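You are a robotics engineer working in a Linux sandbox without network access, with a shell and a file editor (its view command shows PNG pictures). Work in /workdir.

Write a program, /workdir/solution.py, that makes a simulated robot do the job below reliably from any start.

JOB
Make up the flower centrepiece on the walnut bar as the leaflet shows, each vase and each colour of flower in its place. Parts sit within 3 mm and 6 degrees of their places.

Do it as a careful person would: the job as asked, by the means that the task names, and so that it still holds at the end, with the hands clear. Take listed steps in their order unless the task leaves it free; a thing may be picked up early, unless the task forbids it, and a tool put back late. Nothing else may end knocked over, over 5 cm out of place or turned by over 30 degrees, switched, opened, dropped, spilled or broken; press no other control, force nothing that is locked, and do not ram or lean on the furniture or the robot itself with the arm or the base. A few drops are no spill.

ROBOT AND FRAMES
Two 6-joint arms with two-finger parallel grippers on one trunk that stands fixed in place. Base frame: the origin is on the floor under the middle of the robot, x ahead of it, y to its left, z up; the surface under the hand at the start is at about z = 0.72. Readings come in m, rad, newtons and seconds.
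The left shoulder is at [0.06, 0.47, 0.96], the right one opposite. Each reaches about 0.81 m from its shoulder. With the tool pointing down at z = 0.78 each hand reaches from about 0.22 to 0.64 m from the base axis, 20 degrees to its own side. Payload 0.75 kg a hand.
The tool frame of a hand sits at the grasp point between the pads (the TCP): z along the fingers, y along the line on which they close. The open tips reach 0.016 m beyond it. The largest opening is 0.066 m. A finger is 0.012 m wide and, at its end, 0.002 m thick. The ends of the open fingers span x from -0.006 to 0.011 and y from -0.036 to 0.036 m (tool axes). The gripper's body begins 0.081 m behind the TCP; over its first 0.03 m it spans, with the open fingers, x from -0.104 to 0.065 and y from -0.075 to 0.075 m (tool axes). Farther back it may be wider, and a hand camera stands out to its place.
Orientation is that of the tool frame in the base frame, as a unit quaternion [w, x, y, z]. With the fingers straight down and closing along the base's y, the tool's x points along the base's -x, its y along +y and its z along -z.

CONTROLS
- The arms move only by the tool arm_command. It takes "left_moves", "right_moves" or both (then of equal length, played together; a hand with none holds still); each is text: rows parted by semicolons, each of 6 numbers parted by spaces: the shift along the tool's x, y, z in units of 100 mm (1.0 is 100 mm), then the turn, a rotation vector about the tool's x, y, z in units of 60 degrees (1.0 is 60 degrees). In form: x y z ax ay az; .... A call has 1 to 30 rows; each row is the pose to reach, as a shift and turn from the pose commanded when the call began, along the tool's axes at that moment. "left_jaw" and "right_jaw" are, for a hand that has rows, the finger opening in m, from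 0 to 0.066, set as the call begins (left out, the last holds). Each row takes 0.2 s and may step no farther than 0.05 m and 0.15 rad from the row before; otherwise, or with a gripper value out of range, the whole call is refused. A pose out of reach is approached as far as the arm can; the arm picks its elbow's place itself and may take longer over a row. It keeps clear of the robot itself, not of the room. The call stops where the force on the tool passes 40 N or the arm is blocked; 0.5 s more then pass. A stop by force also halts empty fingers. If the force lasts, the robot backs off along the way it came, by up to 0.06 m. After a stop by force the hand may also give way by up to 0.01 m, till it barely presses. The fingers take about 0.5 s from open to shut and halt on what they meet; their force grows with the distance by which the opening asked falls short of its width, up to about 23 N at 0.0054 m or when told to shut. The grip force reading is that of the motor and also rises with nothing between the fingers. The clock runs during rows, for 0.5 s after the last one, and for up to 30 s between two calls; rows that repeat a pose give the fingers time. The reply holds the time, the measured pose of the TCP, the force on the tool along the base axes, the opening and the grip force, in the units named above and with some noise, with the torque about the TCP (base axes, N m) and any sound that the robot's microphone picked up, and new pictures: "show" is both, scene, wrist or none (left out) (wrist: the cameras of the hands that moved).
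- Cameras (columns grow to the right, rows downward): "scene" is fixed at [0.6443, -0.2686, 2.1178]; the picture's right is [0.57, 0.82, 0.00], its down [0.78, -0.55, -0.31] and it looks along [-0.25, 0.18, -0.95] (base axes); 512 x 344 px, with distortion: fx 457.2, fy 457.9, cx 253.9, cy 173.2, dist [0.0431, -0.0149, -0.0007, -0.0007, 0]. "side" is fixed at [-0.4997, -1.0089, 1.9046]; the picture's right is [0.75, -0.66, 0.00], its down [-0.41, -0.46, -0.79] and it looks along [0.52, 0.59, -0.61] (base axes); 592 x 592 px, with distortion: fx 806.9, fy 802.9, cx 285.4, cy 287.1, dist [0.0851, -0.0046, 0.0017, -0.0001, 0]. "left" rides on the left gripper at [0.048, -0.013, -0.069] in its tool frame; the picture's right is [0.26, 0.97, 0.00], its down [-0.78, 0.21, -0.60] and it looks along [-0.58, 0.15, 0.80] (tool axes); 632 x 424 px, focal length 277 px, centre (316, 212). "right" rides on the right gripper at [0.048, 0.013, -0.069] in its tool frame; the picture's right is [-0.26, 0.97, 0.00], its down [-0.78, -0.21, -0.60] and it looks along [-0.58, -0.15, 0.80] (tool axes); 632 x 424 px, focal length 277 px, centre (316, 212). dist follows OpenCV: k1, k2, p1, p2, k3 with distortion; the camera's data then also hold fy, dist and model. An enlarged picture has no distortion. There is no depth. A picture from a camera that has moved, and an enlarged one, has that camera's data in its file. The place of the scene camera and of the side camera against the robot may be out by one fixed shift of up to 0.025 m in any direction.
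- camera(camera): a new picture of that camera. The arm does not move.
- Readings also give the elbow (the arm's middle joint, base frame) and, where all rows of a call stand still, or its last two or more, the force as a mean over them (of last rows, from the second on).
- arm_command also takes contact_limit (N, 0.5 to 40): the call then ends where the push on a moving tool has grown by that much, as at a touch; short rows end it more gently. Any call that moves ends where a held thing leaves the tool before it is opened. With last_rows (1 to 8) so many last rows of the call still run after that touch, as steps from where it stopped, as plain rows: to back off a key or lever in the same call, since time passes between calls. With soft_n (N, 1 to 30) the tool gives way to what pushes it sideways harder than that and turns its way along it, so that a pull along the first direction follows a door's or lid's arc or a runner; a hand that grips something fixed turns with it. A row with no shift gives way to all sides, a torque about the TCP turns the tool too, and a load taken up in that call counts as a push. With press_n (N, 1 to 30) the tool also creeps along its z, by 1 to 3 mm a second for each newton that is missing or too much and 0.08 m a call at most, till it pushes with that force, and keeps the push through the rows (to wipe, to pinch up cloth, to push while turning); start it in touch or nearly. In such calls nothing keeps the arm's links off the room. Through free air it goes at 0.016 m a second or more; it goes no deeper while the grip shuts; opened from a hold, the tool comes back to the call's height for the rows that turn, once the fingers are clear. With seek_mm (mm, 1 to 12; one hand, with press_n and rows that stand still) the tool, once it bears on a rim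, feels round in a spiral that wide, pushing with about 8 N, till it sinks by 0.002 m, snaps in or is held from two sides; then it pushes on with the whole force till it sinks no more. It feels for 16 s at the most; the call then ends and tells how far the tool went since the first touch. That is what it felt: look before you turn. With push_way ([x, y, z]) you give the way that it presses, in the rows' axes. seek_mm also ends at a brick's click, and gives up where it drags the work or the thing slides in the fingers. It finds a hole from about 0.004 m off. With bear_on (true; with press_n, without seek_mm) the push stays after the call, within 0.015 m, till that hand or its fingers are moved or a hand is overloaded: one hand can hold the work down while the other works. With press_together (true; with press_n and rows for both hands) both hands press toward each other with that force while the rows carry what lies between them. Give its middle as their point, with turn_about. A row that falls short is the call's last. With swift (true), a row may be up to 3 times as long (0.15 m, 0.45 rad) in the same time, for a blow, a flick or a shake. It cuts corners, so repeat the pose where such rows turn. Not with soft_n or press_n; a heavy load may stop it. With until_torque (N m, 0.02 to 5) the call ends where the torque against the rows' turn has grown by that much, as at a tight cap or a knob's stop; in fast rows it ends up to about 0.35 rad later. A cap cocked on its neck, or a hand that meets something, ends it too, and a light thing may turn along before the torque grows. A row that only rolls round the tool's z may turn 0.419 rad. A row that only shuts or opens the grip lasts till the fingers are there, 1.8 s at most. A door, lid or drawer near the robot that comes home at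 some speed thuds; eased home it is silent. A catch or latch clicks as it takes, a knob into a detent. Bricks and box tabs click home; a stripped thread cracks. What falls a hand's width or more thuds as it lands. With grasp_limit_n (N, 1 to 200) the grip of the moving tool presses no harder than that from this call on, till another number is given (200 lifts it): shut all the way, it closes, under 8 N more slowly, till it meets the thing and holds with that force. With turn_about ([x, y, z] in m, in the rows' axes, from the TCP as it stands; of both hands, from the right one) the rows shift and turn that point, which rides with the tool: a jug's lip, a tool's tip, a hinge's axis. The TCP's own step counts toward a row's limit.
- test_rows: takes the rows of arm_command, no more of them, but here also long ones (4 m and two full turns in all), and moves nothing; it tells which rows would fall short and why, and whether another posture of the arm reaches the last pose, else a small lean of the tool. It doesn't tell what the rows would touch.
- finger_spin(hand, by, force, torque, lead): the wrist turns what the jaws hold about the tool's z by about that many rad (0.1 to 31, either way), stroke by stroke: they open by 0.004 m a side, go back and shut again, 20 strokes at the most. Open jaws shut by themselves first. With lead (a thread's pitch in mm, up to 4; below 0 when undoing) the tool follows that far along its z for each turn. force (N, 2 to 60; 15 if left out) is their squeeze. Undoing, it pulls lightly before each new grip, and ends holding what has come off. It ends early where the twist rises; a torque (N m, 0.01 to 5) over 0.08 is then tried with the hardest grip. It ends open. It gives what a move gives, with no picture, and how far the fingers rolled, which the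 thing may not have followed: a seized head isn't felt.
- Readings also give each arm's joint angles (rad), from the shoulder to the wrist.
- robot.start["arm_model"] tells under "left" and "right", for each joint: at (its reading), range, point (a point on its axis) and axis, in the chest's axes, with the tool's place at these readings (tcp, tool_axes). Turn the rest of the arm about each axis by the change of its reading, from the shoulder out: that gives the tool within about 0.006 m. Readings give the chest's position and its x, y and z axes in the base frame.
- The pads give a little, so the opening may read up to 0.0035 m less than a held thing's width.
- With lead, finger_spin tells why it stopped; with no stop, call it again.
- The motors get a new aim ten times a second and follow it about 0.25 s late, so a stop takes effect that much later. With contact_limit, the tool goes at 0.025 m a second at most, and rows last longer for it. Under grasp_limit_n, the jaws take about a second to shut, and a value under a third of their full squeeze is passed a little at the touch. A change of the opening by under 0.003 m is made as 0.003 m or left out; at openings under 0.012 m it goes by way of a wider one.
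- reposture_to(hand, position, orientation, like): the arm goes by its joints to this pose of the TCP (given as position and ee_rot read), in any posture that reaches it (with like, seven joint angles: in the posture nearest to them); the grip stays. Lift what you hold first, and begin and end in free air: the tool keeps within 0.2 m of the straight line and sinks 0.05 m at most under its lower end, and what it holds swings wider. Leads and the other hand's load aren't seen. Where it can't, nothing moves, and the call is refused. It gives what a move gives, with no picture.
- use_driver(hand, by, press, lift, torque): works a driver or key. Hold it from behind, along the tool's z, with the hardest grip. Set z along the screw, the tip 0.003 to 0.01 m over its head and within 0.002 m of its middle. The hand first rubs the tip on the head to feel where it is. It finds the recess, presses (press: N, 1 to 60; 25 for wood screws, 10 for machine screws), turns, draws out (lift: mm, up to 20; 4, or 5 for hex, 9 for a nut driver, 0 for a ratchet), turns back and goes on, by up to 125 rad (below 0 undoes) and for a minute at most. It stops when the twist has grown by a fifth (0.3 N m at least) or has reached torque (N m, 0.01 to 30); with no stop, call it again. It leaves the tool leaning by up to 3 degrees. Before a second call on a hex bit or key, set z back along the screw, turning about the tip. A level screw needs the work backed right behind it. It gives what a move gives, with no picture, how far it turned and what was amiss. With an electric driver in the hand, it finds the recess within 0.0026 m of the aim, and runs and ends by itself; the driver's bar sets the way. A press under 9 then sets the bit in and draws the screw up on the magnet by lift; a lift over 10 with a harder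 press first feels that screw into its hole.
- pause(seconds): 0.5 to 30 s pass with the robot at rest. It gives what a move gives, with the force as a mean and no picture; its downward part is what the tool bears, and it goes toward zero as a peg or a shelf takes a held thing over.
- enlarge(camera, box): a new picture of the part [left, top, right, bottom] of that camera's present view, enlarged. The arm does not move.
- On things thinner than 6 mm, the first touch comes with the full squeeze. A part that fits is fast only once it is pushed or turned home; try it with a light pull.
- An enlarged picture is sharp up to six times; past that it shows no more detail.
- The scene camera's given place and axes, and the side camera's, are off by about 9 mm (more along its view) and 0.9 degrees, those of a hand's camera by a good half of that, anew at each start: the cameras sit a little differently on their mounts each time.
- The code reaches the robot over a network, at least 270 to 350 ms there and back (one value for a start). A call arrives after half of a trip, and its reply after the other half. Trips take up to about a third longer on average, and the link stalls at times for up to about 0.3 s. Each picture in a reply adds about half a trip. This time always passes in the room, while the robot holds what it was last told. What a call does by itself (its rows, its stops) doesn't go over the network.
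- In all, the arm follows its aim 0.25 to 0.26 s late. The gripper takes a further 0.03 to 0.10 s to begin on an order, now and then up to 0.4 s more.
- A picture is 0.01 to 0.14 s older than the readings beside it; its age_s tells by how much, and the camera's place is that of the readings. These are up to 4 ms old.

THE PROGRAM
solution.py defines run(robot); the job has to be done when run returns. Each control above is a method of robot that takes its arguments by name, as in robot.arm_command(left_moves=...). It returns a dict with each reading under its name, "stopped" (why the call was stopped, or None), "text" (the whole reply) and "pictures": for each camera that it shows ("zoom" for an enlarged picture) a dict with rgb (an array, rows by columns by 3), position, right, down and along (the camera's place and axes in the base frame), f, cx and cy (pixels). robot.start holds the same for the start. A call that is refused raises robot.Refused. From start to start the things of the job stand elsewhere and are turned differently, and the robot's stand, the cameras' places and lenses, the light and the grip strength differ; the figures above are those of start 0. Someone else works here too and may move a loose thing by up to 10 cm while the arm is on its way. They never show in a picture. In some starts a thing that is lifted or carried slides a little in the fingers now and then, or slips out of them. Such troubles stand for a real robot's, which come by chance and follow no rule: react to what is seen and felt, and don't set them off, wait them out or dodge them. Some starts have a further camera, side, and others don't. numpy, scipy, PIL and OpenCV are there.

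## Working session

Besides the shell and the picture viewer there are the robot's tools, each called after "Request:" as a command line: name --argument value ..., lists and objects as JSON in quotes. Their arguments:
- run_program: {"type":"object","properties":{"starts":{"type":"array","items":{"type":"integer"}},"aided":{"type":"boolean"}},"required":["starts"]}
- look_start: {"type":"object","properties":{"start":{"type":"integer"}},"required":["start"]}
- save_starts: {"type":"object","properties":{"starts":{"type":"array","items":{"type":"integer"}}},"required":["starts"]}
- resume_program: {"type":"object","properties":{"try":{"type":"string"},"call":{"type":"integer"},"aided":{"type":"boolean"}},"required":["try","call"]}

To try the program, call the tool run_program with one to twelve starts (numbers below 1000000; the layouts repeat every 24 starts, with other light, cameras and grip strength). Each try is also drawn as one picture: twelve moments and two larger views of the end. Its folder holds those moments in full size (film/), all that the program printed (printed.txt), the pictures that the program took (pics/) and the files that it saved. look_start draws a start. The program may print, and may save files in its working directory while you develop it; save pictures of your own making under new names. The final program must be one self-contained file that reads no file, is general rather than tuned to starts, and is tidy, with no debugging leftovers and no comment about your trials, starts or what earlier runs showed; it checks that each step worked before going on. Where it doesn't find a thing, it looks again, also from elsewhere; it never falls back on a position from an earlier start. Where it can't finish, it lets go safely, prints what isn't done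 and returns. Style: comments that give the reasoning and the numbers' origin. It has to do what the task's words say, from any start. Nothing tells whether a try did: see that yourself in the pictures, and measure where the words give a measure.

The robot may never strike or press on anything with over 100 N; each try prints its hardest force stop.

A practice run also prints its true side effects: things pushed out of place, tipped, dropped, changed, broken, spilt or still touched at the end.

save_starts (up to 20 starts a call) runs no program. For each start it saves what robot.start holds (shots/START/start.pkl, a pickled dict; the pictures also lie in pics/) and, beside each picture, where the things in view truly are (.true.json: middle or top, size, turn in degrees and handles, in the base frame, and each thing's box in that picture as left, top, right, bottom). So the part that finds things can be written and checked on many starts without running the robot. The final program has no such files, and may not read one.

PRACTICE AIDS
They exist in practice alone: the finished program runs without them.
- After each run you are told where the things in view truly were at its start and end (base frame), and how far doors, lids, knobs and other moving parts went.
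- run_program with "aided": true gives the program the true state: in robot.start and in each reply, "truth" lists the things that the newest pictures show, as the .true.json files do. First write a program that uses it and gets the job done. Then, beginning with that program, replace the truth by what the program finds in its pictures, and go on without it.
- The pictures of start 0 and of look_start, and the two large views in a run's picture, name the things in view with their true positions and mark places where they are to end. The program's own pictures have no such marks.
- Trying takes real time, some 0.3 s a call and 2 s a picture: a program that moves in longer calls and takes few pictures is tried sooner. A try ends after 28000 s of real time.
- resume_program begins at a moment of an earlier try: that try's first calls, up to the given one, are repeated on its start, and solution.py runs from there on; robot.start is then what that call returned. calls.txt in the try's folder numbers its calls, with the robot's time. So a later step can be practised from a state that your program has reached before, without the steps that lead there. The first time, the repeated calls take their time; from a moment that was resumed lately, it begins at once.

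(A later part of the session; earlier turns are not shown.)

```bash
cd /workdir && cat src/i_table.py src/d_things.py
```

```text
# ------------------------------------------------------------------- moving about and measuring

# The share of a part's outline that agreed, the part as measured, and the doubt left of its tilt.
Measured = collections.namedtuple("Measured", "share part doubt")


def better(*measurements):
    return max(measurements, key=lambda measured: measured.share)


class Workplace:
    """What is known of the table, and the ways of moving over it and of looking at it."""

    def __init__(self, robot):
        self.robot = robot
        self.arms = [Arm(robot, "left"), Arm(robot, "right")]
        self.camera = SceneCamera(robot)
        self.bar = self.block = self.leaflet = None
        self.parts = []
        self.missed = []  # parts that a hand did not find where the scene camera had seen them
        self.setbacks, self.chance = 0, np.random.default_rng(0)
        # The platform that the arms stand on, with the 0.02 that the robot keeps from it.
        self.bounds = [Box([-0.1, 0, 0.79], np.eye(3), [0.3, 0.62, 0.065])]

    def other(self, arm):
        return self.arms[1 - self.arms.index(arm)]

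    def things(self, *without):
        for arm in self.arms:
            if arm.held:
                arm.carried()
        names = [getattr(thing, "name", thing) for thing in without]
        return [t for t in [self.bar, self.block, self.leaflet] + self.parts + self.bounds
                if t and getattr(t, "name", t) not in names]

    def seat(self, kind, index):
        """A part of that kind as it will stand at that socket."""
        floor = self.bar.socket(index) - SOCKET_DEPTH * UP
        depth, under = {"tealight": (RECESS_DEPTH, "cup"),
                        "flower": (BORE_DEPTH, "tall" if index % 2 else "short")}.get(kind, (SOCKET_DEPTH, None))
        part = Part(kind, floor + (SHAPES[under][1] - depth if under else 0) * UP)
        part.sunk, part.place = depth, index
        if kind == "flower":  # tall ones lean back and short ones forward, which leaves room for the fingers
            part.axis = unit(UP + (1 if index % 2 else -1) * FLOWER_LEAN * self.bar.axes[:, 1])
        return part

    def set_bar(self, bar):
        """Note a new place of the bar, and of all that rides on it."""
        placed = [part for part in self.parts if part.place is not None]
        for part in placed:
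            part.foot = part.foot + bar.socket(part.place) - self.bar.socket(part.place)
        self.bar, bar.filled = bar, tuple(part.place for part in placed)

    def park(self, *arms):
        for arm in arms:
            if abs(arm.q - arm.parked()).max() > 0.1:
                self.travel(arm, arm.parked())
            if not arm.aim_known:
                arm.settle_at(arm.parked())

    def way(self, arm, goal, width):
        """Up, across and down again, no higher than it takes to pass everything by 0.015.

        Returns the postures and by how much the worst of them is clearer than it has to be.
        """
        solids, other = self.things(arm.held), arm_solids(self.other(arm))
        load = part_points(arm.held.at(arm.grasp.foot, arm.grasp.axis)) if arm.held else None
        ends = clearance(arm, np.array([arm.q, goal]), width, solids, load)
        best = (-np.inf, None)
        for height in np.arange(0.78, 1.18, 0.03):
            up, down = arm.raised(arm.q, height), arm.raised(goal, height)[::-1]
            across = arm.swing(up[-1], down[0], count=int(abs(up[-1] - down[0]).max() / 0.1) + 4)
            path = np.clip(np.vstack([up, across, down]), *(JOINT_ENDS + arm.calibration[:6]))
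            wanted = np.r_[np.full(len(up), min(ends[0] - 0.002, 0.004)), np.full(len(across), 0.015),
                           np.full(len(down), min(ends[1] - 0.002, 0.006))]
            apart = clearance(arm, path, width, other, load, floor=0.0)
            spare = min((clearance(arm, path, width, solids, load) - wanted).min(),
                        apart.min() - min(apart[0] - 0.001, 0.008), (arm.room(path).min() + 0.14) / 5)
            if abs(np.diff(path, axis=0)).max() < 0.9 and spare > best[0]:
                best = (spare, list(path[1:]) + [goal])
            if best[0] >= 0:
                break
        note("way", arm.side, height, best[0])  #DBG
        return best

    def travel(self, arm, goal, jaw=None):
        """Go to a posture; the other arm is sent home first if it is in the way and has nothing."""
        width = arm.width if jaw is None else max(jaw, arm.width)
        spare, path = self.way(arm, goal, width)
        other = self.other(arm)
        if spare < 0 and not other.held and abs(other.q - other.parked()).max() > 0.1:
            room, out_of_the_way = self.way(other, other.parked(), other.width)
            if room > max(spare, -0.008):
                other.follow(out_of_the_way)
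                spare, path = self.way(arm, goal, width)
        if spare < -0.008:
            raise Setback("no clear way for the %s arm" % arm.side)
        arm.follow(path, jaw=jaw)

    def watch(self, arm, targets, bearing, slope, coming=()):
        """Bring this arm's camera to where it sees the target points, if it can be along that
        bearing (or against it) and looking down by that slope.  It also keeps clear of the solids
        that are coming.  After setbacks, chance has a say, so that it looks from elsewhere."""
        solids = self.things() + arm_solids(self.other(arm))
        middle = targets.mean(0)
        bearings, slopes, distance, short = grid(np.radians(np.arange(-110, 111, 10)), np.radians([20, 28, 36, 46, 56]),
                                                 [0.17, 0.21, 0.26, 0.33, 0.42], np.radians([10, 22])).T
        bearings = bearings + bearing_of(middle - arm.shoulder)
        ray = np.stack([np.cos(bearings) * np.cos(slopes), np.sin(bearings) * np.cos(slopes), -np.sin(slopes)], 1)
        # The camera looks 36 degrees ahead of the fingers; the target is to lie short of its axis.
        axes = tool_axes(bearings, np.radians(90 - 36) - slopes + short)
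        q = arm.solve(middle - distance[:, None] * ray - axes @ CAMERA_IN_TOOL, axes)
        eye, ahead = camera_ahead(arm, q)
        outside = np.mean(angle_between(targets - eye[:, None], ahead[:, None]) > 0.72, 1)
        merit = (abs(np.cos(bearings - bearing)) - 1.5 * distance - abs(slopes - slope) + np.minimum(arm.room(q), 0.2)
                 - 0.04 * abs(q - arm.q).max(1) - 2 * outside + 0.07 * min(self.setbacks, 3) * self.chance.normal(size=len(q)))
        good = []
        for i in np.argsort(-merit):
            if len(good) > 5 and merit[i] < sorted(good)[-6][0]:
                break
            if arm.room(q[i]) > 0.03 and clearance(arm, q[i:i + 1], JAW_MAX, solids + list(coming))[0] > 0.02:
                hidden = shadow(eye[i], solids + [Hand(*arm.pose(q[i]), JAW_MAX, boxes=[])], -0.001)(targets)
                good.append((merit[i] - 2 * hidden.mean(), i))
        for score, i in sorted(good, reverse=True)[:12]:
            spare, path = self.way(arm, q[i], JAW_MAX)
            if spare > -0.003:
                note("watch", arm.side, score, distance[i], np.degrees([bearings[i] - bearing, slopes[i]]))  #DBG
                arm.follow(path, jaw=JAW_MAX)
                return arm.look()
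        raise Setback("the %s hand finds no place to look from" % arm.side)

    def hidden_from(self, view, thing):
        """A test for the points of a thing that others cover in this picture."""
        hands = [solid for arm in self.arms for solid in arm_solids(arm)]
        if view.arm:
            hands = [Hand(*view.arm.pose(view.joints + view.arm.calibration[:6]), view.width, boxes=[]),
                     Hand(*self.other(view.arm).pose(), self.other(view.arm).width)]
        return shadow(view.eye, self.things(thing) + hands, 0.001)

    def ranking(self, views, groups, shifts, possible=None, coarse=0.0):
        """Groups of parts, each at its best shift, those first that lie best along the edges.

        The groups hold the same parts in different poses; what covers them is taken from the first,
        unless the search is coarse, by steps of that length.  possible(part, shifts) may rule some out.
        """
        scores = np.zeros((len(groups), len(shifts)))
        for view in views:
            directions = edge_directions(view, max(1.0, max(0.0006, 0.9 * coarse - 0.001) * view.scale(groups[0][0].middle)))
            keeps = [coarse > 0 or ~self.hidden_from(view, part)(part.outline(view.eye).points) for part in groups[0]]
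            for row, group in zip(scores, groups):
                for part, keep in zip(group, keeps):
                    row += edge_scores(view, directions, part.outline(view.eye), keep, shifts, 0.2 * (coarse > 0))
        if possible:
            scores[~np.array([possible(group[0], shifts) for group in groups])] = -np.inf
        for i in np.argsort(-scores.max(1), kind="stable"):
            yield [part.at(part.foot + shifts[scores[i].argmax()], part.axis) for part in groups[i]]

    def search(self, *how):
        return next(self.ranking(*how))

    def search_tips(self, views, part, height, most, shifts, possible=None):
        """The best of a part's poses when it is tipped by up to most about that height, and shifted."""
        step = 0.0022 / max(height, part.height - height, part.radius)
        steps = step * np.arange(-int(most / step), int(most / step) + 1)
        tips = sorted((tip for tip in grid(steps, steps) if norm(tip) <= most), key=norm)
        return self.search(views, [[part.tipped(tip, height)] for tip in tips], shifts, possible)[0]

    def bar_models(self, parts):
        """The bar and the vases and cups among the parts that sit in it, each with a function that
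        gives it for a shift of the bar."""
        bar = self.bar
        return [(bar, bar.moved)] + [
            (part, lambda x, p=part: p.at(p.foot + bar.moved(x).socket(p.place) - bar.socket(p.place), p.axis))
            for part in parts if part.seated and part.mouth]

    def align(self, views, socket, but):
        """Fit the bar's place and the cameras' poses to the bar and to the vases and cups near a
        socket, but for one part.  Returns the views as corrected."""
        snap("align", self, but, views, socket)  #DBG
        bar = self.bar
        models = self.bar_models(part for part in self.parts
                                 if part is not but and norm((part.foot - bar.socket(socket))[:2]) < 0.06)
        owns = 3 + np.arange(6 * len(views)).reshape(-1, 6)
        sights = [Sight(lambda x, v=view, k=own, m=model: (v.nudged(x[k]), m(x[:3])), [0, 1, 2, *own],
                        self.hidden_from(view, thing)) for thing, model in models for view, own in zip(views, owns)]
        prior = block_diag(firm([0.0012, 0.0012, 0.003]), *[view.firmness for view in views])
        agreed, shown, x, information = fit_near_or_far(sights, prior)
        note("align", agreed, shown, (1000 * x[:3]).round(1), (1000 * x[3:].reshape(-1, 6)[:, :3]).round(1).tolist())  #DBG
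        if shown > 60 and agreed < 0.4 * shown:
            raise Setback("the bar is not where it was")
        self.set_bar(bar.moved(x[:3]))
        views = [view.nudged(x[own]) for view, own in zip(views, owns)]
        for view, own in zip(views, owns):  # the edges' own bias of about 0.2 mm remains
            view.firmness = np.linalg.inv(np.linalg.inv(information[np.ix_(own, own)]) + np.diag([2e-4 ** 2] * 3 + [0] * 3))
        return views

    def measure(self, part, views, spread, reaches=NEAR):
        """Fit a part to pictures; spread is that of its shift and tip."""
        snap("measure", self, part, views, spread, reaches)  #DBG
        owns = 5 + np.arange(6 * len(views)).reshape(-1, 6)
        sights = [Sight(lambda x, v=view, k=own: (v.nudged(x[k]), part.moved(x[:5])), [0, 1, 2, 3, 4, *own],
                        self.hidden_from(view, part)) for view, own in zip(views, owns)]
        x, information = fit(sights, block_diag(firm(spread), *[view.firmness for view in views]), reaches)
        agreed, shown = np.transpose([sight.agreement(x) for sight in sights])
        # A pose that suits one picture only is wrong, however much of the part that one shows.
        share = min(agreed.sum() / max(shown.sum(), 30), np.min((agreed + 6) / (shown + 6)) + 0.1)
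        doubt = np.sqrt(np.linalg.eigvalsh(np.linalg.inv(information)[3:5, 3:5])[-1])
        note("measure", part.kind, np.stack([agreed, shown], 1).tolist(), (1000 * x[:5]).round(1), "%.2f %.3f" % (share, doubt))  #DBG
        _S['last'] = sights, x, agreed, shown  #DBG
        return Measured(share, part.moved(x[:5]), doubt)


# ---------------------------------------------------------------------------------- the things

# The bar, measured in enlarged pictures.  Its x runs from the leaflet's left to its right, its
# y away from the robot: seven vase sockets at the back, three cup sockets in front.
BAR_HALF = np.array([0.185, 0.060, 0.015])
BAR_TOP = TABLE + 0.030
SOCKETS = np.array([[0.052 * k, 0.028, 0] for k in range(-3, 4)] + [[0.104 * k, -0.026, 0] for k in (-1, 0, 1)])
SOCKET_RADII = [0.0134] * 7 + [0.0234] * 3


def box_distance(points, middle, axes, half):
    d = abs((points - middle) @ axes) - half
    return norm(np.maximum(d, 0)) + np.minimum(d.max(-1), 0)


class Bar:
    def __init__(self, x, y, yaw, filled=()):
        self.place = np.array([x, y, yaw], float)
        self.axes = turn(2, yaw)
        self.top = np.array([x, y, BAR_TOP])
        self.ahead = yaw + np.pi / 2  # the bearing from its front to its back
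        self.filled = filled  # sockets with a part in them, whose rims say nothing

    def moved(self, x):
        return Bar(*(self.place + x), self.filled)

    def socket(self, index):
        return self.top + self.axes @ SOCKETS[index]

    def outline(self, eye):
        pieces = []
        for index, radius in enumerate(SOCKET_RADII):
            out = ring(28 if index < 7 else 40) @ self.axes.T
            pieces.append((self.socket(index) + radius * out, out[:, [1, 0, 2]] * [-1, 1, 0], out,
                           1, index not in self.filled))
        for i, count in ((0, 22), (1, 64)):
            along = self.axes[:, 1 - i]
            run = np.linspace(-0.96, 0.96, count)[:, None] * BAR_HALF[1 - i] * along
            for out in (self.axes[:, i], -self.axes[:, i]):
                middle = self.top + BAR_HALF[i] * out
                # Where the side is in view, the top's edge lies between two faces of walnut and
                # the lighter table begins at the foot; elsewhere it begins at the top's edge.
                in_view = unit(eye - middle) @ out
                pieces.append((middle + run, along, out, int(in_view < 0), True))
                pieces.append((middle + run - 2 * BAR_HALF[2] * UP, along, out, 1, in_view > 0.06))
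        return Outline(pieces)

    def distance(self, points):
        return box_distance(points, self.top - BAR_HALF[2] * UP, self.axes, BAR_HALF)

    def probes(self, gap):
        """Pairs of points astride the edges, the first of each on the lighter side."""
        outline = self.outline(self.top + UP)
        points, out = outline.points[outline.facing][::2], outline.out[outline.facing][::2]
        return points + gap * out, points - gap * out


def lightness(view, blur):
    return np.log(cv2.GaussianBlur(view.rgb[..., 1].astype(np.float32), (0, 0), blur) + 10)


def spot_bar(view, filled=()):
    """Search the whole table for the bar: dark sockets in a slab that is darker than the table."""
    xs, ys = np.arange(0.15, 0.95, 0.002), np.arange(-0.6, 0.6, 0.002)
    picture, _ = view.plan(xs, ys, BAR_TOP, lightness(view, 0.7))
    slopes = [cv2.Sobel(picture, cv2.CV_32F, *order) / 8 for order in ((0, 1), (1, 0))]
    size = np.hypot(*slopes) + 0.03  # edges count by their direction, hardly by their contrast
    best = (-1.0, None)
    for yaw in np.radians(np.arange(-130, -49, 2)):
        outline = Bar(0, 0, yaw, filled).outline(UP * 2)
        keep = outline.facing
        cells = np.round(outline.points[keep, :2] / 0.002).astype(int) + 100
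        score = 0
        for i in (0, 1):
            kernel = np.zeros((201, 201), np.float32)
            np.add.at(kernel, tuple(cells.T), outline.out[keep, i] / keep.sum())
            score = score + cv2.filter2D(slopes[i] / size, -1, kernel, borderType=cv2.BORDER_CONSTANT)
        row, column = np.unravel_index(score.argmax(), score.shape)
        if score.max() > best[0]:
            best = (score.max(), Bar(xs[row], ys[column], yaw, filled))
    note("spot_bar", best[0], best[1].place)  #DBG
    return best[1] if best[0] > 0.25 else None


def first_aim(view, bar, hidden):
    """A rough camera correction for an uncalibrated hand: slide the bar's pattern over the picture.

    The range covers 6 degrees of wrist error together with the scene camera's 35 mm.
    """
    picture = lightness(view, 1.5)
    light, dark = bar.probes(0.004)
    shifts = grid(*[np.arange(-72, 73, 3)] * 2)[:, None]
    open_air = (~hidden).astype(np.float32)
    best = (-np.inf,)
    for rise, roll in grid([-0.03, -0.015, 0, 0.015, 0.03], np.radians(np.arange(-8, 9, 2))):
        trial = view.nudged(np.r_[0, 0, rise, 0, 0, roll])
        a, b = trial.project(light) + shifts, trial.project(dark) + shifts
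        contrast = np.clip(sample(picture, a) - sample(picture, b), -0.25, 0.25)
        score = np.sum(contrast * sample(open_air, b) * view.inside(b), 1)
        if score.max() > best[0]:
            best = (score.max(), trial.project(dark) + shifts[score.argmax()])
    x, keep = np.zeros(6), view.inside(best[1])
    for _ in range(4):
        trials = [view.nudged(x + d).project(dark[keep]).ravel() for d in np.vstack([np.zeros(6), 1e-5 * np.eye(6)])]
        slope = (np.array(trials[1:]) - trials[0]).T / 1e-5
        hold = np.diag([1e5] * 3 + [1e3] * 3)
        x += np.linalg.solve(slope.T @ slope + hold, slope.T @ (best[1][keep].ravel() - trials[0]) - hold @ x)
    return x
```

```bash
cd /workdir && cat src/c_view.py && cat ex/mo1.py ex/s7.py
```

```text
# --------------------------------------------------------------------- pictures and edge fits

# One side of an edge counts as the lighter by either of two mixtures of red, green and blue.  The
# olive stems have less blue than what is behind them, even the green block, but before the dark
# robot they only stand out by being greener.
LIGHTER = np.array([[0.15, 0.15, 0.95], [0.55, -0.6, 0.6]], np.float32).T
NEAR, WIDE = (4, 3, 2, 2), (10, 6, 4, 3, 2, 2)  # reaches in pixels, for a fit that starts 1 mm or 3 mm off


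def firm(spread):
    """The information matrix of unknowns with these spreads."""
    return np.diag(np.asarray(spread, float) ** -2)


class View:
    """A picture with its camera.  For a hand's camera, arm and joints tell where it was."""

    firmness = firm([0.0007] * 3 + [0.002] * 3)  # how well its pose is known after the calibration

    def __init__(self, picture, arm=None):
        self.rgb = np.asarray(picture["rgb"])
        self.eye = np.array(picture["position"], float)
        u, _, vt = np.linalg.svd(np.array([picture["right"], picture["down"], picture["along"]]).T)
        self.axes = u @ vt
        self.focal = np.array([picture["f"], picture.get("fy", picture["f"])], float)
        self.centre = np.array([picture["cx"], picture["cy"]]) - 0.5  # pixel centres are whole
        self.lens = picture.get("dist")
        self.smooth = cv2.GaussianBlur(self.rgb.astype(np.float32), (0, 0), 0.7)
        self.arm = arm
        if arm:
            self.joints, self.width = arm.joints.copy(), arm.width
            _, _, tcp, axes = links(self.joints)
            self.on_tool = axes.T @ (self.eye - tcp - arm.mount), axes.T @ self.axes
            self.eye, self.axes = self.placed(arm.calibration)

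    def placed(self, calibration):
        _, _, tcp, axes = links(self.joints + calibration[:6])
        eye = self.arm.mount + calibration[6:9] + tcp + axes @ (self.on_tool[0] + calibration[9:12])
        return eye, axes @ from_rotvec(calibration[12:]) @ self.on_tool[1]

    def at(self, eye, axes):
        other = copy.copy(self)
        other.eye, other.axes = eye, axes
        return other

    def by_green(self):
        """The same view in greys, the darker the greener: a stem shows even on walnut, grain does not."""
        other = copy.copy(self)
        excess = np.log(self.smooth + 12) @ np.array([-1, 2, -1], np.float32)
        other.smooth = np.dstack([160 * np.exp(-0.25 * np.clip(excess, -0.1, 0.8))] * 3)
        return other

    def nudged(self, x):
        return self.at(self.eye + x[:3], from_rotvec(x[3:6]) @ self.axes)

    def project(self, points):
        d = (points - self.eye) @ self.axes
        p = d[..., :2] / np.maximum(d[..., 2:], 1e-3)
        if self.lens is not None:
            k1, k2, p1, p2 = self.lens[:4]
            r2 = np.minimum(np.sum(p ** 2, -1, keepdims=True), 2.0)
            p = p * (1 + k1 * r2 + k2 * r2 ** 2 + 2 * (p @ [p2, p1])[..., None]) + r2 * [p2, p1]
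        return p * self.focal + self.centre

    def inside(self, pixels, border=3):
        return np.all((pixels > border) & (pixels < np.array(self.rgb.shape[1::-1]) - 1 - border), -1)

    def scale(self, point):
        """Pixels to a metre at that point."""
        return self.focal[0] / max((point - self.eye) @ self.axes[:, 2], 0.03)

    def box_around(self, point, size):
        """The part of the picture that shows a ball of that size; at most six times enlarged."""
        whole = np.array(self.rgb.shape[1::-1])
        half = whole / 2 * np.clip(size * self.scale(point) / whole[1], 1 / 6, 1)
        middle = np.clip(self.project(point), half, whole - half)
        return np.round(np.r_[middle - half, middle + half]).astype(int).tolist()

    def plan(self, xs, ys, z, image=None):
        """The picture as seen from above on the level z; rows run along xs, columns along ys."""
        pixels = np.array([self.project(grid([x], ys, [z])) for x in xs], np.float32)
        return sample(self.smooth if image is None else image, pixels), self.inside(pixels, 1)


def sample(image, pixels):
    """Interpolated values at an array of pixels of any shape."""
    flat = pixels.reshape(-1, 2).astype(np.float32)
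    padded = np.vstack([flat, np.zeros((-len(flat) % 1024, 2), np.float32)]).reshape(-1, 1024, 2)
    values = cv2.remap(image, padded, None, cv2.INTER_LINEAR, borderMode=cv2.BORDER_REPLICATE)
    return values.reshape((-1,) + image.shape[2:])[:len(flat)].reshape(pixels.shape[:-1] + image.shape[2:])


class Outline:
    """Points on a thing's edges.  At each: the edge's direction, the way out of the thing,
    whether the picture gets lighter (+1) or darker (-1) that way or either (0), and whether
    the edge faces the camera."""

    def __init__(self, pieces):
        columns = zip(*[(p, np.broadcast_to(t, p.shape), np.broadcast_to(o, p.shape),
                         np.broadcast_to(s, len(p)), np.broadcast_to(f, len(p))) for p, t, o, s, f in pieces])
        self.points, self.along, self.out, self.step, self.facing = map(np.concatenate, columns)

    def in_picture(self, view):
        pixels = view.project(self.points)
        across = unit((view.project(self.points + 1e-4 * self.along) - pixels)[:, ::-1] * [1, -1])
        outward = np.sum((view.project(self.points + 1e-4 * self.out) - pixels) * across, 1)
        return pixels, across * np.where(outward < 0, -1, 1)[:, None]


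def find_edges(view, pixels, across, step, reach):
    """The best colour edge within reach pixels of each point, and whether there is one."""
    s = np.arange(-reach - 1.5, reach + 1.51, 0.5)
    line = pixels[:, None] + across[:, None] * s[:, None]
    side = across[:, None, ::-1] * [1, -1]
    profile = np.mean([sample(view.smooth, line + k * side) for k in (-1.5, 0, 1.5)], 0)
    change = profile[:, 2:] - profile[:, :-2]
    strength = norm(change) * np.any(step[:, None, None] * (change @ LIGHTER) >= 0, -1)
    left, middle, right = strength[:, :-2], strength[:, 1:-1], strength[:, 2:]
    s = s[2:-2]
    score = np.sqrt(middle) * (middle > left) * (middle >= right) * np.exp(-0.5 * (s / reach) ** 2)
    best = (np.arange(len(pixels)), score.argmax(1))
    a, b, c = left[best], middle[best], right[best]
    shift = s[best[1]] + np.clip(0.25 * (a - c) / np.minimum(a - 2 * b + c, -1e-6), -0.5, 0.5)
    return pixels + across * shift[:, None], (score[best] > 0) & (b > 2.5)  # grain stays below 2.5


class Sight:
    """One thing in one picture, as a function of the unknowns with the given indices.

    model(x) gives the view and the thing; hidden(points) tells which points are covered.
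    """

    def __init__(self, model, unknowns, hidden=None):
        self.model, self.unknowns, self.hidden = model, list(unknowns), hidden
        self.seen = None

    def match(self, x, reach):
        view, thing = self.model(x)
        outline = thing.outline(view.eye)
        pixels, across = outline.in_picture(view)
        if self.seen is None or self.hidden is None:
            self.seen = ~self.hidden(outline.points) if self.hidden else np.ones(len(pixels), bool)
        self.shown = self.seen & outline.facing & view.inside(pixels)
        edges, found = find_edges(view, pixels, across, outline.step, reach)
        self.used = self.shown & found
        self.edges, self.across = edges[self.used], across[self.used]

    def misses(self, x):
        view, thing = self.model(x)
        return np.sum((view.project(thing.outline(view.eye).points[self.used]) - self.edges) * self.across, 1)

    def agreement(self, x):
        """How many of the points in sight have an edge within a pixel, and how many there are."""
        return int(np.sum(abs(self.misses(x)) < 1.0)), int(self.shown.sum())


def fit(sights, prior, reaches, start=0.0):
    """Pull outlines onto the pictures' edges, which are sought within each of the reaches in turn
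    (robust Gauss-Newton; prior is the information matrix of the unknowns, about zero).

    Neighbouring points share their errors, so each counts as if good to only one pixel.
    Returns the unknowns and their information matrix.
    """
    x = np.zeros(len(prior)) + start
    for reach in reaches:
        linear = []
        for sight in sights:
            if reach:
                sight.match(x, reach)
            miss = sight.misses(x)
            slope = np.zeros((len(miss), len(x)))
            for i in sight.unknowns:
                slope[:, i] = (sight.misses(x + 1e-5 * (np.arange(len(x)) == i)) - miss) / 1e-5
            linear.append((miss, slope))
        miss, slope = map(np.concatenate, zip(*linear))
        step = np.zeros(len(x))
        for softness in (0.5, 0.35, 0.25, 0.25):
            weight = 1 / (1 + ((miss + slope @ step) / (softness * (reach or 2))) ** 2)
            information = slope.T @ (slope * weight[:, None]) + prior
            step = -np.linalg.solve(information, slope.T @ (weight * miss) + prior @ x)
        x += step
    return x, information


def fit_near_or_far(sights, prior):
    """Fit to the nearest edges, which cannot stray, and if few agree, also to those farther off.

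    Returns how many points agreed and were shown, the unknowns, and their information matrix.
    """
    fits = []
    for reaches in (NEAR, WIDE):
        x, information = fit(sights, prior, reaches)
        fits.append((*np.sum([sight.agreement(x) for sight in sights], 0), x, information))
        if fits[-1][0] > 0.9 * fits[-1][1]:
            break
    return max(fits, key=lambda f: f[0])


def edge_directions(view, blur=1.0):
    """At each pixel the direction of the edge there, of length 1 at a clear edge and 0 where there
    is none: first with its angle doubled, so that light on dark is the same as dark on light, then
    twice pointing to the lighter side."""
    picture = np.log(cv2.GaussianBlur(view.smooth, (0, 0), blur) + 20)
    gx, gy = (cv2.Sobel(picture, cv2.CV_32F, *order) / 8 for order in ((1, 0), (0, 1)))
    size = np.sum(gx ** 2 + gy ** 2, -1) + (0.015 / blur) ** 2
    return (np.dstack([np.sum(gx ** 2 - gy ** 2, -1), np.sum(2 * gx * gy, -1)]) / size[..., None],
            np.dstack([gx @ LIGHTER, gy @ LIGHTER]) / np.sqrt(size[..., None]))


def edge_scores(view, directions, outline, keep, shifts, toll=0.0):
    """For each shift of an outline, how many of the points to keep lie along an edge, less a toll
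    for each of them that is in the picture."""
    keep = keep & outline.facing
    if not keep.any():
        return np.zeros(len(shifts))
    (x, y), step = outline.in_picture(view)[1][keep].T, outline.step[keep]
    pixels = view.project(outline.points[keep] + shifts[:, None])
    doubled, lighter = (np.moveaxis(sample(image, pixels), -1, 0) for image in directions)
    scores = np.where(step == 0, doubled[0] * (x ** 2 - y ** 2) + doubled[1] * 2 * x * y,
                      np.max(step * (lighter[:2] * x + lighter[2:] * y), 0))
    return np.sum((scores - toll) * view.inside(pixels), 1)
# the pictures in which the mouth of a fallen part was judged
import sys,re; sys.path.insert(0,'/workdir')
from dev import *
S=code(); S.note=lambda *a:None; ims=[]; lab=[]; out=[]
for d in sorted(sum((glob.glob('/workdir/runs/%s*'%a) for a in sys.argv[1:]),[])):
    r=d.split('/')[-1]; M=re.findall(r'\[(\d+) \d+s\] NB mouth (\S+)',open(d+'/notes.txt').read())
    if not M: continue
    L=log(r); SN=snaps(r)
    for n,sc in M:
        job,part,views,spread,reaches=restore(S,L,[s for s in SN if s[0]==int(n) and s[1]=='measure'][-1][2])
        part=job.measure(part,views,spread).part; out.append((r[1:3]+r[-3:]+':'+n,float(sc),part,views))
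        v=views[-1]; c=v.project(part.top); h=.045*v.scale(part.top)/2*(1+.5*(part.kind=='cup')); g=80/h
        ims.append(cv2.warpAffine(v.rgb,np.array([[g,0,80-g*c[0]],[0,g,80-g*c[1]]]),(160,160),flags=cv2.INTER_CUBIC)); lab.append('%s %.2f'%(r[-2:],float(sc)))
save(ims,11,170,labels=lab); print([o[0] for o in out])
pickle.dump([(n,sc,(p.kind,p.foot,p.axis),[dict(v.__dict__,arm=None) for v in vs]) for n,sc,p,vs in out],open('/tmp/mouth.pkl','wb'))
# redo fit_stray on snaps: RUN_startNN[:call,call]
import sys,re,time; sys.path.insert(0,'/workdir')
from dev import *
S=code(); N=[]; S.note=lambda *a:N.append(a); ims=[]; lab=[]
for a in sys.argv[1:]:
    r,*n=a.split(':'); L=log(r); t=open(rundir(r)+'/notes.txt').read()
    for s in snaps(r):
        if s[1]!='stray' or n and str(s[0]) not in n[0].split(','): continue
        job,part,above,point,views=restore(S,L,s[2]); t0=time.time()
        job.fit_stray(part,above,point,views); x=N[-1]
        old=re.search(r'\[%d \d+s\] NB stray.* ([\d.]+)\n'%s[0],t)
        print(r[-2:],s[0],part.colour or part.kind,'old',old[1][:4],'new %.2f'%x[-1],x[2],x[3],' '.join('%.0f'%(100*f.share) for f in S._S['fits']),'%.0fs'%(time.time()-t0),flush=True)
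```

```bash
cd /workdir && cat src/e_parts.py src/g_survey.py
```

```text
# Each kind of part as fitted to pictures from two sides: its radius, its height, the radius of
# its mouth, and the height of the chamfer round its foot.
SHAPES = {"tall": (0.013, 0.105, 0.009, 0.0), "short": (0.013, 0.075, 0.009, 0.0),
          "cup": (0.023, 0.0347, 0.0202, 0.0017), "tealight": (0.0191, 0.0162, 0.0, 0.0),
          "flower": (0.002, 0.134, 0.0, 0.0)}
HEAD_RADIUS, HEAD_HEIGHT = 0.021, 0.014
HEART_RADIUS, HEART_HEIGHT = 0.0057, 0.130
# The green cone under the petals: the height of its apex, how it widens, and the height of the petals.
CALYX_APEX, CALYX_FLARE, PETALS = 0.1143, 0.89, 0.1235
BLOCK_TOP, BLOCK_FLOOR = TABLE + 0.040, TABLE + 0.008  # the flowers' block and the bottom of its holes
# The leaflet's steps: the kind of part, its colour, and the sockets that it goes to.
STEPS = [("tall", None, (1, 3, 5)), ("short", None, (0, 2, 4, 6)), ("cup", None, (7, 8, 9)),
         ("tealight", None, (7, 8, 9)), ("flower", "red", (3, 1, 5)), ("flower", "yellow", (0, 6)),
         ("flower", "white", (2, 4))]


def missing(parts):
    """The kinds and colours of which the leaflet needs more than these parts."""
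    have = collections.Counter((part.kind, part.colour) for part in parts)
    return [(kind, colour) for kind, colour, places in STEPS if have[kind, colour] < len(places)]


def cylinder_distance(points, foot, axis, radius, low, high):
    along = (points - foot) @ axis
    out = np.sqrt(np.maximum(np.sum((points - foot) ** 2, -1) - along ** 2, 0)) - radius
    beyond = np.maximum(low - along, along - high)
    return np.hypot(np.maximum(out, 0), np.maximum(beyond, 0)) + np.minimum(np.maximum(out, beyond), 0)


class Part:
    """A vase, cup, tealight or flower: a cylinder from its foot along its axis."""

    def __init__(self, kind, foot, axis=UP, colour=None):
        self.kind, self.colour, self.name = kind, colour, object()
        self.foot, self.axis = np.array(foot, float), np.array(axis, float)
        self.radius, self.height, self.mouth, self.chamfer = SHAPES[kind]
        self.sunk = 0.0  # how much of its lower end is out of sight in a hole
        self.place = None  # the socket that it stands in or over, once it is put there
        self.seated = False  # whether it was seen to sit there as it should
        self.lost = False  # whether it has turned out not to be where it is noted
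        self.stray = False  # whether it has fallen, so that only the hands can measure it

    @property
    def top(self):
        return self.foot + self.height * self.axis

    @property
    def middle(self):
        return self.foot + self.height / 2 * self.axis

    def way_out(self):
        """The shift that takes it out of its hole, or off what it lies on."""
        return (self.sunk + 0.013) * (self.axis if self.sunk else UP)

    def at(self, foot, axis):
        other = copy.copy(self)
        other.foot, other.axis = foot, axis
        return other

    def tipped(self, angles, height):
        """Tipped by two small angles about the point at that height of its axis."""
        axis = unit(self.axis + frame_about(self.axis)[:, :2] @ angles)
        return self.at(self.foot + (self.axis - axis) * height, axis)

    def moved(self, x):
        """Shifted by x[:3], and tipped about its middle by x[3:5]."""
        return self.at(self.foot + x[:3], self.axis).tipped(x[3:5], self.height / 2)

    def distance(self, points):
        d = cylinder_distance(points, self.foot, self.axis, self.radius, 0, self.height)
        if self.kind == "flower":
            d = np.minimum(d, cylinder_distance(points, self.foot, self.axis, HEAD_RADIUS,
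                                                self.height - HEAD_HEIGHT, self.height))
        return d

    def outline(self, eye):
        flower = self.kind == "flower"
        offset = eye - self.foot
        rise = offset @ self.axis
        toward = unit(offset - rise * self.axis)
        side, away = np.cross(self.axis, toward), max(offset @ toward, 1e-4)
        cos, above = min(self.radius / away, 1.0), (rise - self.height) / away
        heights = np.arange(0.003, self.height - (0.019 if flower else 0.002), 0.002)
        shown = (heights > self.sunk + 0.002) & (cos < 0.7)
        if flower:
            depth = self.height - HEAD_HEIGHT - heights  # under the head, whose rim hides what is behind it
            shown &= depth * (away - HEAD_RADIUS) > (rise - self.height + HEAD_HEIGHT) * HEAD_RADIUS
        pieces = []
        for sign in (1, -1):
            out = cos * toward + sign * np.sqrt(1 - cos ** 2) * side
            pieces.append((self.foot + self.radius * out + heights[:, None] * self.axis, self.axis, out, int(flower), shown))
        if flower:  # the calyx; then the stem's round end, and the heart, a ball flattened to 0.68
            heights = np.linspace(0.0028, 0.0072, 7)[:, None]
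            cos = np.clip(CALYX_FLARE * (rise - CALYX_APEX) / away, -1, 1)
            shown = (PETALS - CALYX_APEX - heights[:, 0]) * (away - HEAD_RADIUS) > (rise - PETALS) * HEAD_RADIUS
            for sign in (1, -1):
                out = cos * toward + sign * np.sqrt(1 - cos ** 2) * side
                along = self.axis + CALYX_FLARE * out
                pieces.append((self.foot + CALYX_APEX * self.axis + heights * along, along, out, 1, shown & (abs(cos) < 0.6)))
            for height, radius, flat, count in ((self.radius, self.radius, 1.0, 12), (HEART_HEIGHT, HEART_RADIUS, 0.68, 44)):
                squash = np.eye(3) + (flat - 1) * np.outer(self.axis, self.axis)
                up = unit(np.cross(np.linalg.solve(squash, offset - height * self.axis), side))
                out = ring(count) @ np.array([side, up, 0 * up])
                along = ring(count) @ np.array([up, -side, 0 * up]) @ squash
                if flat == 1:
                    shown = (out @ up < 0) & (self.sunk == 0)
                else:  # from low down the petals cover its lower half
                    shown = (above > 0.6) | (above > 0.15) & (out @ up > 0.3)
                pieces.append((self.foot + height * self.axis + radius * out @ squash, along, out, int(flat == 1), shown))
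            return Outline(pieces)
        out = ring(int(self.radius / 0.0004)) @ np.array([toward, side, self.axis])
        along, near = np.cross(self.axis, out), out @ toward > cos + 0.15
        pieces.append((self.foot + self.radius * out + self.chamfer * self.axis, along, out,
                       0, (near | (rise < 0)) & (self.sunk == 0)))
        vase = self.kind in ("tall", "short")  # whose top does not stand out against its near side
        pieces.append((self.top + (self.radius - 0.0002) * out - 0.0002 * self.axis, along, out,
                       0, ~near | (above > 0.2 and not vase) if above > 0 else near))
        if vase:
            pieces.append((self.top + self.mouth * out, along, out, 0, above > 0.3))
        elif self.kind == "cup":  # its rounded rim ends inside 0.9 mm down, and it has a seam 8.4 mm down
            pieces.append((self.top + self.mouth * out - 0.0009 * self.axis, along, out,
                           0, (out @ toward < -0.4) & (above > 0.15)))
            pieces.append((self.top + self.radius * out - 0.0084 * self.axis, along, out, 0, out @ toward > cos + 0.35))
        return Outline(pieces)


class Box:
    def __init__(self, middle, axes, half):
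        self.middle, self.axes, self.half = np.array(middle), axes, np.array(half)

    def distance(self, points):
        return box_distance(points, self.middle, self.axes, self.half)

    def corners(self):
        return self.middle + grid([-1, 1], [-1, 1], [-1, 1]) * self.half @ self.axes.T


# The gripper behind its fingers, in tool axes (middle, half size), measured in the other hand's
# pictures: the fingers' rail, the camera, the bracket on the other side, and the wrist.
HAND_BOXES = [([0.0025, 0, -0.087], [0.0225, 0.075, 0.019]), ([0.050, 0, -0.083], [0.015, 0.027, 0.020]),
              ([-0.06, 0, -0.112], [0.06, 0.025, 0.026]), ([0, 0, -0.17], [0.035, 0.04, 0.065])]
FINGER_TIP, FINGER_MIDDLE = 0.016, 0.0035  # where the fingers end along z, and where they lie along x


def finger_section(back):
    """Half the width and the thickness of a finger, that far back from its tip."""
    return np.minimum(0.005 + 0.42 * back, 0.031), np.minimum(0.002 + 0.39 * back, 0.026)


class Hand:
    """A gripper as something that stands in the way."""

    def __init__(self, tcp, axes, width, margin=0.0, boxes=HAND_BOXES):
        self.tcp, self.axes, self.width, self.margin, self.boxes = tcp, axes, width, margin, boxes

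    def distance(self, points):
        p = (points - self.tcp) @ self.axes
        back, y = FINGER_TIP - p[..., 2], abs(p[..., 1]) - self.width / 2
        half, thick = finger_section(back)
        x = abs(p[..., 0] - FINGER_MIDDLE)
        d = np.max([-back, back - 0.084, -y, 0.93 * (y - thick), 0.93 * (x - half)], 0)
        for middle, size in self.boxes:
            d = np.minimum(d, box_distance(p, middle, np.eye(3), size) - self.margin)
        return d


def hand_points(width):
    """Points over the gripper's surface in tool axes, closest together near the finger tips."""
    points = []
    for back in (0, 0.004, 0.008, 0.013, 0.019, 0.026, 0.034, 0.043, 0.053, 0.063, 0.073, 0.083):
        half, thick = finger_section(back)
        section = grid(FINGER_MIDDLE + np.linspace(-half, half, 3 if back < 0.02 else 5),
                       [width / 2, width / 2 + thick], [FINGER_TIP - back])
        points += [section, section * [1, -1, 1]]
    for middle, size in HAND_BOXES:
        cells = grid(*[np.linspace(-1, 1, int(2 * s / 0.02) + 2) for s in size])
        points.append(middle + cells[abs(cells).max(1) == 1] * size)
    return np.vstack(points)


def nearest(solids, points):
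    return np.min([solid.distance(points) for solid in solids], 0)


def shadow(eye, solids, margin=0.002):
    """A test for points that the solids hide from the eye."""
    def hidden(points):
        ray, middle = eye - points, points.mean(0)
        steps = np.minimum(np.arange(0.002, 0.45, 0.004), norm(ray)[:, None] - 0.02)
        probes = points[:, None] + unit(ray)[:, None] * steps[..., None]
        line, spread = np.linspace(middle, eye, 40), norm(points - middle).max() + 0.012
        near = [solid for solid in solids if solid.distance(line).min() < spread]
        return nearest(near, probes).min(1) < margin if near else np.zeros(len(points), bool)
    return hidden


def finger_mask(view, margin):
    """The pixels of a hand's picture that its own fingers cover."""
    mask = np.zeros(view.rgb.shape[:2], np.uint8)
    tcp, axes = view.arm.pose(view.joints + view.arm.calibration[:6])
    for sign in (1, -1):
        points = hand_points(view.width)[:200]
        points = tcp + points[(points[:, 1] * sign > 0) & (points[:, 2] > -0.06)] @ axes.T
        pixels = view.project(points[(points - view.eye) @ view.axes[:, 2] > 0.004])
        hull = cv2.convexHull(np.clip(pixels, -5000, 5000).astype(np.int32))
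        cv2.fillConvexPoly(mask, hull, 1)
        cv2.polylines(mask, [hull], True, 1, 2 * margin)
    return mask > 0


# ------------------------------------------------------------------------- the view from above

def workplace(bar, step):
    """The xs and ys of the table round the bar: as far as the arms reach, and a margin."""
    return bar.top[0] + np.arange(-0.37, 0.33, step), bar.top[1] + np.arange(-0.62, 0.62, step)


class SceneCamera:
    def __init__(self, robot):
        self.robot = robot
        self.correction = np.zeros(6)

    def look(self, point=None, size=None):
        if point is None:
            self.whole = View(self.robot.camera(camera="scene")["pictures"]["scene"])
            return self.whole.nudged(self.correction)
        box = self.whole.nudged(self.correction).box_around(point, size)
        return View(self.robot.enlarge(camera="scene", box=box)["pictures"]["zoom"]).nudged(self.correction)

    def calibrate(self, bar):
        """Find the camera's pose from the bar, whose place the hands have measured."""
        seen = spot_bar(self.look(), bar.filled)
        if seen is None:
            raise Setback("the scene camera does not see the bar")
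        view = self.look(seen.top, 0.34)
        sight = Sight(lambda x: (view.nudged(x), bar), range(6))
        shift = np.r_[bar.top - seen.top, 0, 0, 0]
        x, _ = fit([sight], firm([0.02] * 3 + [0.012] * 3), (12, 8, 6, 4, 3, 2, 2), shift)
        agreed, shown = sight.agreement(x)
        note("scene camera", agreed, shown, x)  #DBG
        if agreed < 0.55 * shown:
            raise Setback("the bar is not where the hands saw it")
        self.correction = np.r_[self.correction[:3] + x[:3],
                                to_rotvec(from_rotvec(x[3:]) @ from_rotvec(self.correction[3:]))]

    def overview(self, bar, around=None):
        """Enlarged pictures joined into one that looks straight down, a millimetre to the pixel.

        It is sharp round the given points, or else all over.
        """
        whole = self.look()
        xs, ys = workplace(bar, 0.001)
        coarse, open_ = whole.plan(xs, ys, TABLE)
        joined = coarse.copy()
        cells = grid(xs[::20], ys[::20], [TABLE])
        wanted = open_[::20, ::20].ravel() & (np.sum(((cells - bar.top)[:, :2] / [0.29, 0.56]) ** 4, 1) < 1)
        if around is not None:
            wanted &= norm(cells[:, None] - [on_level(whole, point, TABLE) for point in around]).min(1) < 0.04
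        pixels = whole.project(cells)
        for _ in range(9):
            if wanted.sum() < (25 if around is None else 3):
                break
            box = whole.box_around(cells[len(cells) // 2], 0.42)
            half = (np.array(box[2:]) - box[:2]) / 2 - 3
            covers = np.all(abs(pixels[wanted] - pixels[::3, None]) < half, -1)
            # Cover the outermost cells first, so that no slivers are left over.
            weight = 1 + 50 * np.sum((cells[wanted] - cells[wanted].mean(0)) ** 2, -1)
            tile, inside = self.look(cells[::3][(covers @ weight).argmax()], 0.42).plan(xs, ys, TABLE)
            gain = coarse[inside].mean(0) / tile[inside].mean(0)  # each picture has its own exposure
            joined[inside] = tile[inside] * gain
            wanted &= ~inside[::20, ::20].ravel()
        f = (whole.eye[2] - TABLE) / 0.001
        corner = (whole.eye[:2] - [xs[0], ys[0]]) / 0.001 + 0.5
        return View({"rgb": joined, "position": whole.eye, "right": [0, 1, 0], "down": [1, 0, 0],
                     "along": [0, 0, -1], "f": f, "cx": corner[1], "cy": corner[0]})


def colours(view, local=True):
    """Lightness, greenness and blueness of each pixel as logarithms, less those of the table: of
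    all of it, or of that round about, as its sheen changes from place to place."""
    r, g, b = np.moveaxis(np.log(view.smooth + 8), -1, 0)
    image = np.dstack([g, g - r, b - r])
    wood = image[::4, ::4].reshape(-1, 3)
    wood = wood[(wood[:, 2] < -0.25) & (wood[:, 1] < 0) & (wood[:, 0] > np.median(wood[:, 0]) - 0.3)]
    image -= np.median(wood, 0)
    small, sheen = image[::4, ::4], np.zeros(3, np.float32)
    for most in (0.6, 0.3) * local:
        wood = np.all(abs(small - sheen) < [most + 0.1, 0.2, most], -1).astype(np.float32)
        weight = cv2.GaussianBlur(wood, (0, 0), 9)[..., None] + 0.02
        sheen = cv2.GaussianBlur(small * wood[..., None], (0, 0), 9) / weight
    return image - cv2.resize(sheen, image.shape[1::-1]) if local else image


def is_green(image):
    return (image[..., 1] > 0.6) & (image[..., 2] < 0.9 * image[..., 1])


def round_things(view, xs, ys, z, radii):
    """Where the picture has rings of these radii on the level z: (score, centre), best first."""
    picture, inside = view.plan(xs, ys, z, np.log(view.smooth + 20))
    gx, gy = (cv2.Sobel(picture, cv2.CV_32F, *order) / 8 for order in ((0, 1), (1, 0)))
    size = np.sum(gx ** 2 + gy ** 2, -1) + 0.02 ** 2
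    # Doubling the edges' angle makes it the same for light on dark and for dark on light.
    doubled = np.sum(gx ** 2 - gy ** 2, -1) / size, np.sum(2 * gx * gy, -1) / size
    x, y = np.mgrid[-27:28, -27:28] * (xs[1] - xs[0])
    band = sum(np.exp(-0.5 * ((np.hypot(x, y) - r) / 0.0006) ** 2) / r for r in radii)
    angle = 2 * np.arctan2(y, x)
    score = sum(cv2.filter2D(image * inside, -1, band * wave / band.sum())
                for image, wave in zip(doubled, (np.cos(angle), np.sin(angle))))
    peaks = np.argwhere((score == cv2.dilate(score, np.ones((15, 15)))) & (score > 0.3))
    return sorted(((score[i, j], np.array([xs[i], ys[j], z])) for i, j in peaks), key=lambda p: -p[0])


def colour_round(view, image, centre, radii, percentile=50):
    points = np.vstack([centre + r * ring(24) for r in radii])
    return np.percentile(sample(image, view.project(points)), percentile, 0)


def on_level(view, point, z):
    """The point on the level z that lies behind or before this one in the picture."""
    return view.eye + (point - view.eye) * (z - view.eye[2]) / (point[2] - view.eye[2])


def spot_parts(view, bar, block, leaflet, known, missed=()):
    """The upright parts besides the known ones, by the rings on their tops and by their colours.
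    What a hand has twice missed at a place is not taken to stand there.

    The limits lie midway between what the parts and what all else show in such pictures.
    """
    xs, ys = workplace(bar, 0.001)
    image = colours(view)
    found = []
    for score, centre in round_things(view, xs, ys, TABLE + 0.09, (0.009, 0.0128)):
        low, high = colour_round(view, image, centre, np.arange(0.002, 0.013, 0.002), [10, 90])
        if score > 0.7 and high[0] - low[0] > 0.5 and high[0] > -0.25 and high[2] > 0.25:
            # Glare may whiten the rim, so the side that faces the camera is asked for its colour too.
            side = centre + 0.011 * unit((view.eye - centre) * [1, 1, 0]) - np.outer(np.arange(0.015, 0.05, 0.005), UP)
            teal = np.clip(2 * (max(high[1], np.median(sample(image, view.project(side))[:, 1])) - 0.37), -0.5, 0.5)
            found += [(score + 0.5 + teal, "short", None, centre), (score + 0.5 - teal, "tall", None, centre)]
    for score, centre in round_things(view, xs, ys, BLOCK_FLOOR + 0.132, (HEART_RADIUS + 0.0005,)):
        heart, petals = (colour_round(view, image, centre, r) for r in ([0.003], [0.011, 0.014]))
        colour = "red" if petals[1] < -0.6 else "white" if petals[2] > -0.35 else "yellow"
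        in_block = block and block.distance(centre - 0.11 * UP) < 0.005
        if score > 0.48 and heart[2] < -0.4 and -0.3 < heart[1] < 0.7 and heart[0] > -0.8 and in_block:
            found.append((score + 1, "flower", colour, centre))
    # A cup's inner ring passes for a tealight and the other way round, but with a lower score.
    for kind in ("cup", "tealight"):
        radius, height = SHAPES[kind][:2]
        for score, centre in round_things(view, xs, ys, TABLE + height, (radius - 0.0002,)):
            light, green, _ = colour_round(view, image, centre, [0.006, 0.012])
            if score > 0.7 and abs(green) < 0.5 and (light > 0 or kind == "cup"):
                found.append((score, kind, None, centre))
    parts = list(known)
    for score, kind, colour, centre in sorted(found, key=lambda f: -f[0]):
        floor = BLOCK_FLOOR if kind == "flower" else TABLE
        height = SHAPES[kind][1]
        part = Part(kind, on_level(view, centre, floor + height) - height * UP, colour=colour)
        part.sunk = BLOCK_TOP - BLOCK_FLOOR if kind == "flower" else 0.0
        apart = all(norm(on_level(view, other.top, centre[2]) - centre) > 0.018 for other in parts)
        refuted = sum(other.kind == kind and norm(other.top - part.top) < 0.008 for other in missed) > 1
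        wanted = (kind, colour) in missing(parts)
        if wanted and apart and not refuted and on_open_table(part.foot, bar, leaflet, part.radius - 0.005):
            parts.append(part)
    return parts[len(known):]


def on_open_table(points, bar, leaflet, margin):
    """Whether points lie clear of the bar and of the leaflet, whose drawings show parts too."""
    clear = bar.distance(points * [1, 1, 0] + (TABLE + 0.015) * UP) > margin
    if leaflet:  # its lower edge is 0.078 before the middle of its box
        along = (points - leaflet.middle) @ leaflet.axes[:, 1]
        behind = (points - leaflet.middle) @ np.cross(leaflet.axes[:, 1], UP) + 0.078
        clear &= (abs(along) > leaflet.half[1]) | (behind < -margin)
    return clear


def coloured_like(view, kind, colour):
    """The pixels that have the colour of such a part."""
    light, green, blue = np.moveaxis(colours(view), -1, 0)
    if colour == "red":
        return green < -0.8
    if kind == "short":
        return (green > 0.35) & (blue > np.maximum(0.7, 0.9 * green))
    if kind == "cup" or colour == "yellow":
        return (blue < -0.5) & (abs(green) < 0.4) & (light > -0.4)
    return (blue > 0.25) & (abs(green) < 0.35) & (light > -0.5)


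def colour_shares(views, part):
    """For each colour that a part can have, how much of it (of a flower, the head) has it, in the
    picture that shows this best."""
    points, choices = (part_points(part) + part.middle) / 2, [None]
    if part.kind == "flower":
        points = part.foot + PETALS * part.axis + 0.013 * ring(24) @ frame_about(part.axis).T
        choices = ["red", "yellow", "white"]
    return {colour: max(sample(coloured_like(view, part.kind, colour).astype(np.float32), view.project(points)).mean()
                        for view in views) for colour in choices}


def turned_up(view, before, bar):
    """The pixels of a view from above that show something other than table or block, and did not before."""
    now, then = colours(view), before.plan(*workplace(bar, 0.001), TABLE, colours(before))[0]
    weights = np.array([0.6, 2.0, 1.0], np.float32)  # shadows change the lightness, and little else
    changed = (norm(cv2.GaussianBlur(now - then, (0, 0), 2.0) * weights) > 0.27) & (norm(now * weights) > 0.25)
    return changed & ~is_green(now)


def spot_strays(view, patches, part, bar, things):
    """The patches of a picture that none of the known things explains, as points just over the
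    table, those first that are nearest to a part in size."""
    patches = patches.astype(np.uint8)
    for thing in things:
        if isinstance(thing, Part) or isinstance(thing, Box) and thing.middle[2] > BLOCK_TOP:
            points = part_points(thing) if isinstance(thing, Part) else thing.corners()
            hull = cv2.convexHull(np.clip(view.project(points), -5000, 5000).astype(np.int32))
            cv2.fillConvexPoly(patches, hull, 0)
            cv2.polylines(patches, [hull], True, 0, 7)
    patches = cv2.morphologyEx(cv2.morphologyEx(patches, cv2.MORPH_CLOSE, np.ones((7, 7))), cv2.MORPH_OPEN, np.ones((5, 5)))
    size = 0.001 if part.kind == "flower" else 2 * part.radius * max(part.height, part.radius)
    found = []
    for stats, pixel in list(zip(*cv2.connectedComponentsWithStats(patches)[2:]))[1:]:
        point = on_level(view, view.eye + view.axes @ np.r_[(pixel - view.centre) / view.focal, 1], TABLE + 0.015)
        misfit = abs(np.log(stats[cv2.CC_STAT_AREA] / view.scale(point) ** 2 / size))
        if misfit < 1.8 and 0.22 < point[0] < bar.top[0] + 0.25 and abs(point[1] - bar.top[1]) < 0.58:
            found.append((misfit, point))
    return [point for _, point in sorted(found, key=lambda f: f[0])]


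def spot_block(view, bar):
    """The green block that holds the flowers, as a box round all that is green."""
    xs, ys = workplace(bar, 0.002)
    picture, inside = view.plan(xs, ys, BLOCK_TOP, colours(view, local=False))
    green = cv2.morphologyEx((is_green(picture) & inside).astype(np.uint8), cv2.MORPH_OPEN, np.ones((4, 4)))
    green = cv2.morphologyEx(green, cv2.MORPH_CLOSE, np.ones((21, 21)))
    count, labels, stats, _ = cv2.connectedComponentsWithStats(green)
    if count < 2 or stats[1:, cv2.CC_STAT_AREA].max() < 1500:
        return None
    cells = np.argwhere(labels == 1 + stats[1:, cv2.CC_STAT_AREA].argmax())
    middle, size, angle = cv2.minAreaRect(cells.astype(np.float32))
    return Box([xs[0] + 0.002 * middle[0], ys[0] + 0.002 * middle[1], (TABLE + BLOCK_TOP) / 2],
               turn(2, np.radians(angle)), [0.001 * size[0], 0.001 * size[1], (BLOCK_TOP - TABLE) / 2])


def spot_leaflet(view, bar):
    """The leaflet behind the bar, by its lower edge: 0.505 wide, 0.205 high, leaning by 31 degrees."""
    xs, ys = bar.top[0] + np.arange(-0.1, 0.33, 0.002), workplace(bar, 0.002)[1]
    picture, _ = view.plan(xs, ys, TABLE, colours(view, local=False))
    paper = ((picture[..., 2] > 0.15) & (abs(picture[..., 1]) < 0.4)).astype(np.float32)
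    step = np.roll(paper, -2, 0) - np.maximum(np.roll(paper, 2, 0), np.roll(paper, 8, 0))
    best = (0.4, None)
    for yaw in np.radians(np.arange(-30, 30.1, 0.5)):
        kernel = np.zeros((255, 255), np.float32)
        np.add.at(kernel, tuple(np.round(127 + np.arange(-126, 127)[:, None] * turn(2, yaw)[:2, 1]).astype(int).T), 1 / 253)
        # Of two edges that are as good, the nearer one is the leaflet and the other the sill.
        score = cv2.filter2D(step, -1, kernel, borderType=cv2.BORDER_CONSTANT) - 0.001 * np.arange(len(xs))[:, None]
        row, column = np.unravel_index(score.argmax(), score.shape)
        if score.max() > best[0]:
            axes = turn(2, yaw) @ turn(1, np.radians(31))
            best = (score.max(), Box([xs[row], ys[column], TABLE] + axes @ [0.03, 0, 0.1025], axes, [0.03, 0.258, 0.105]))
    return best[1]
```

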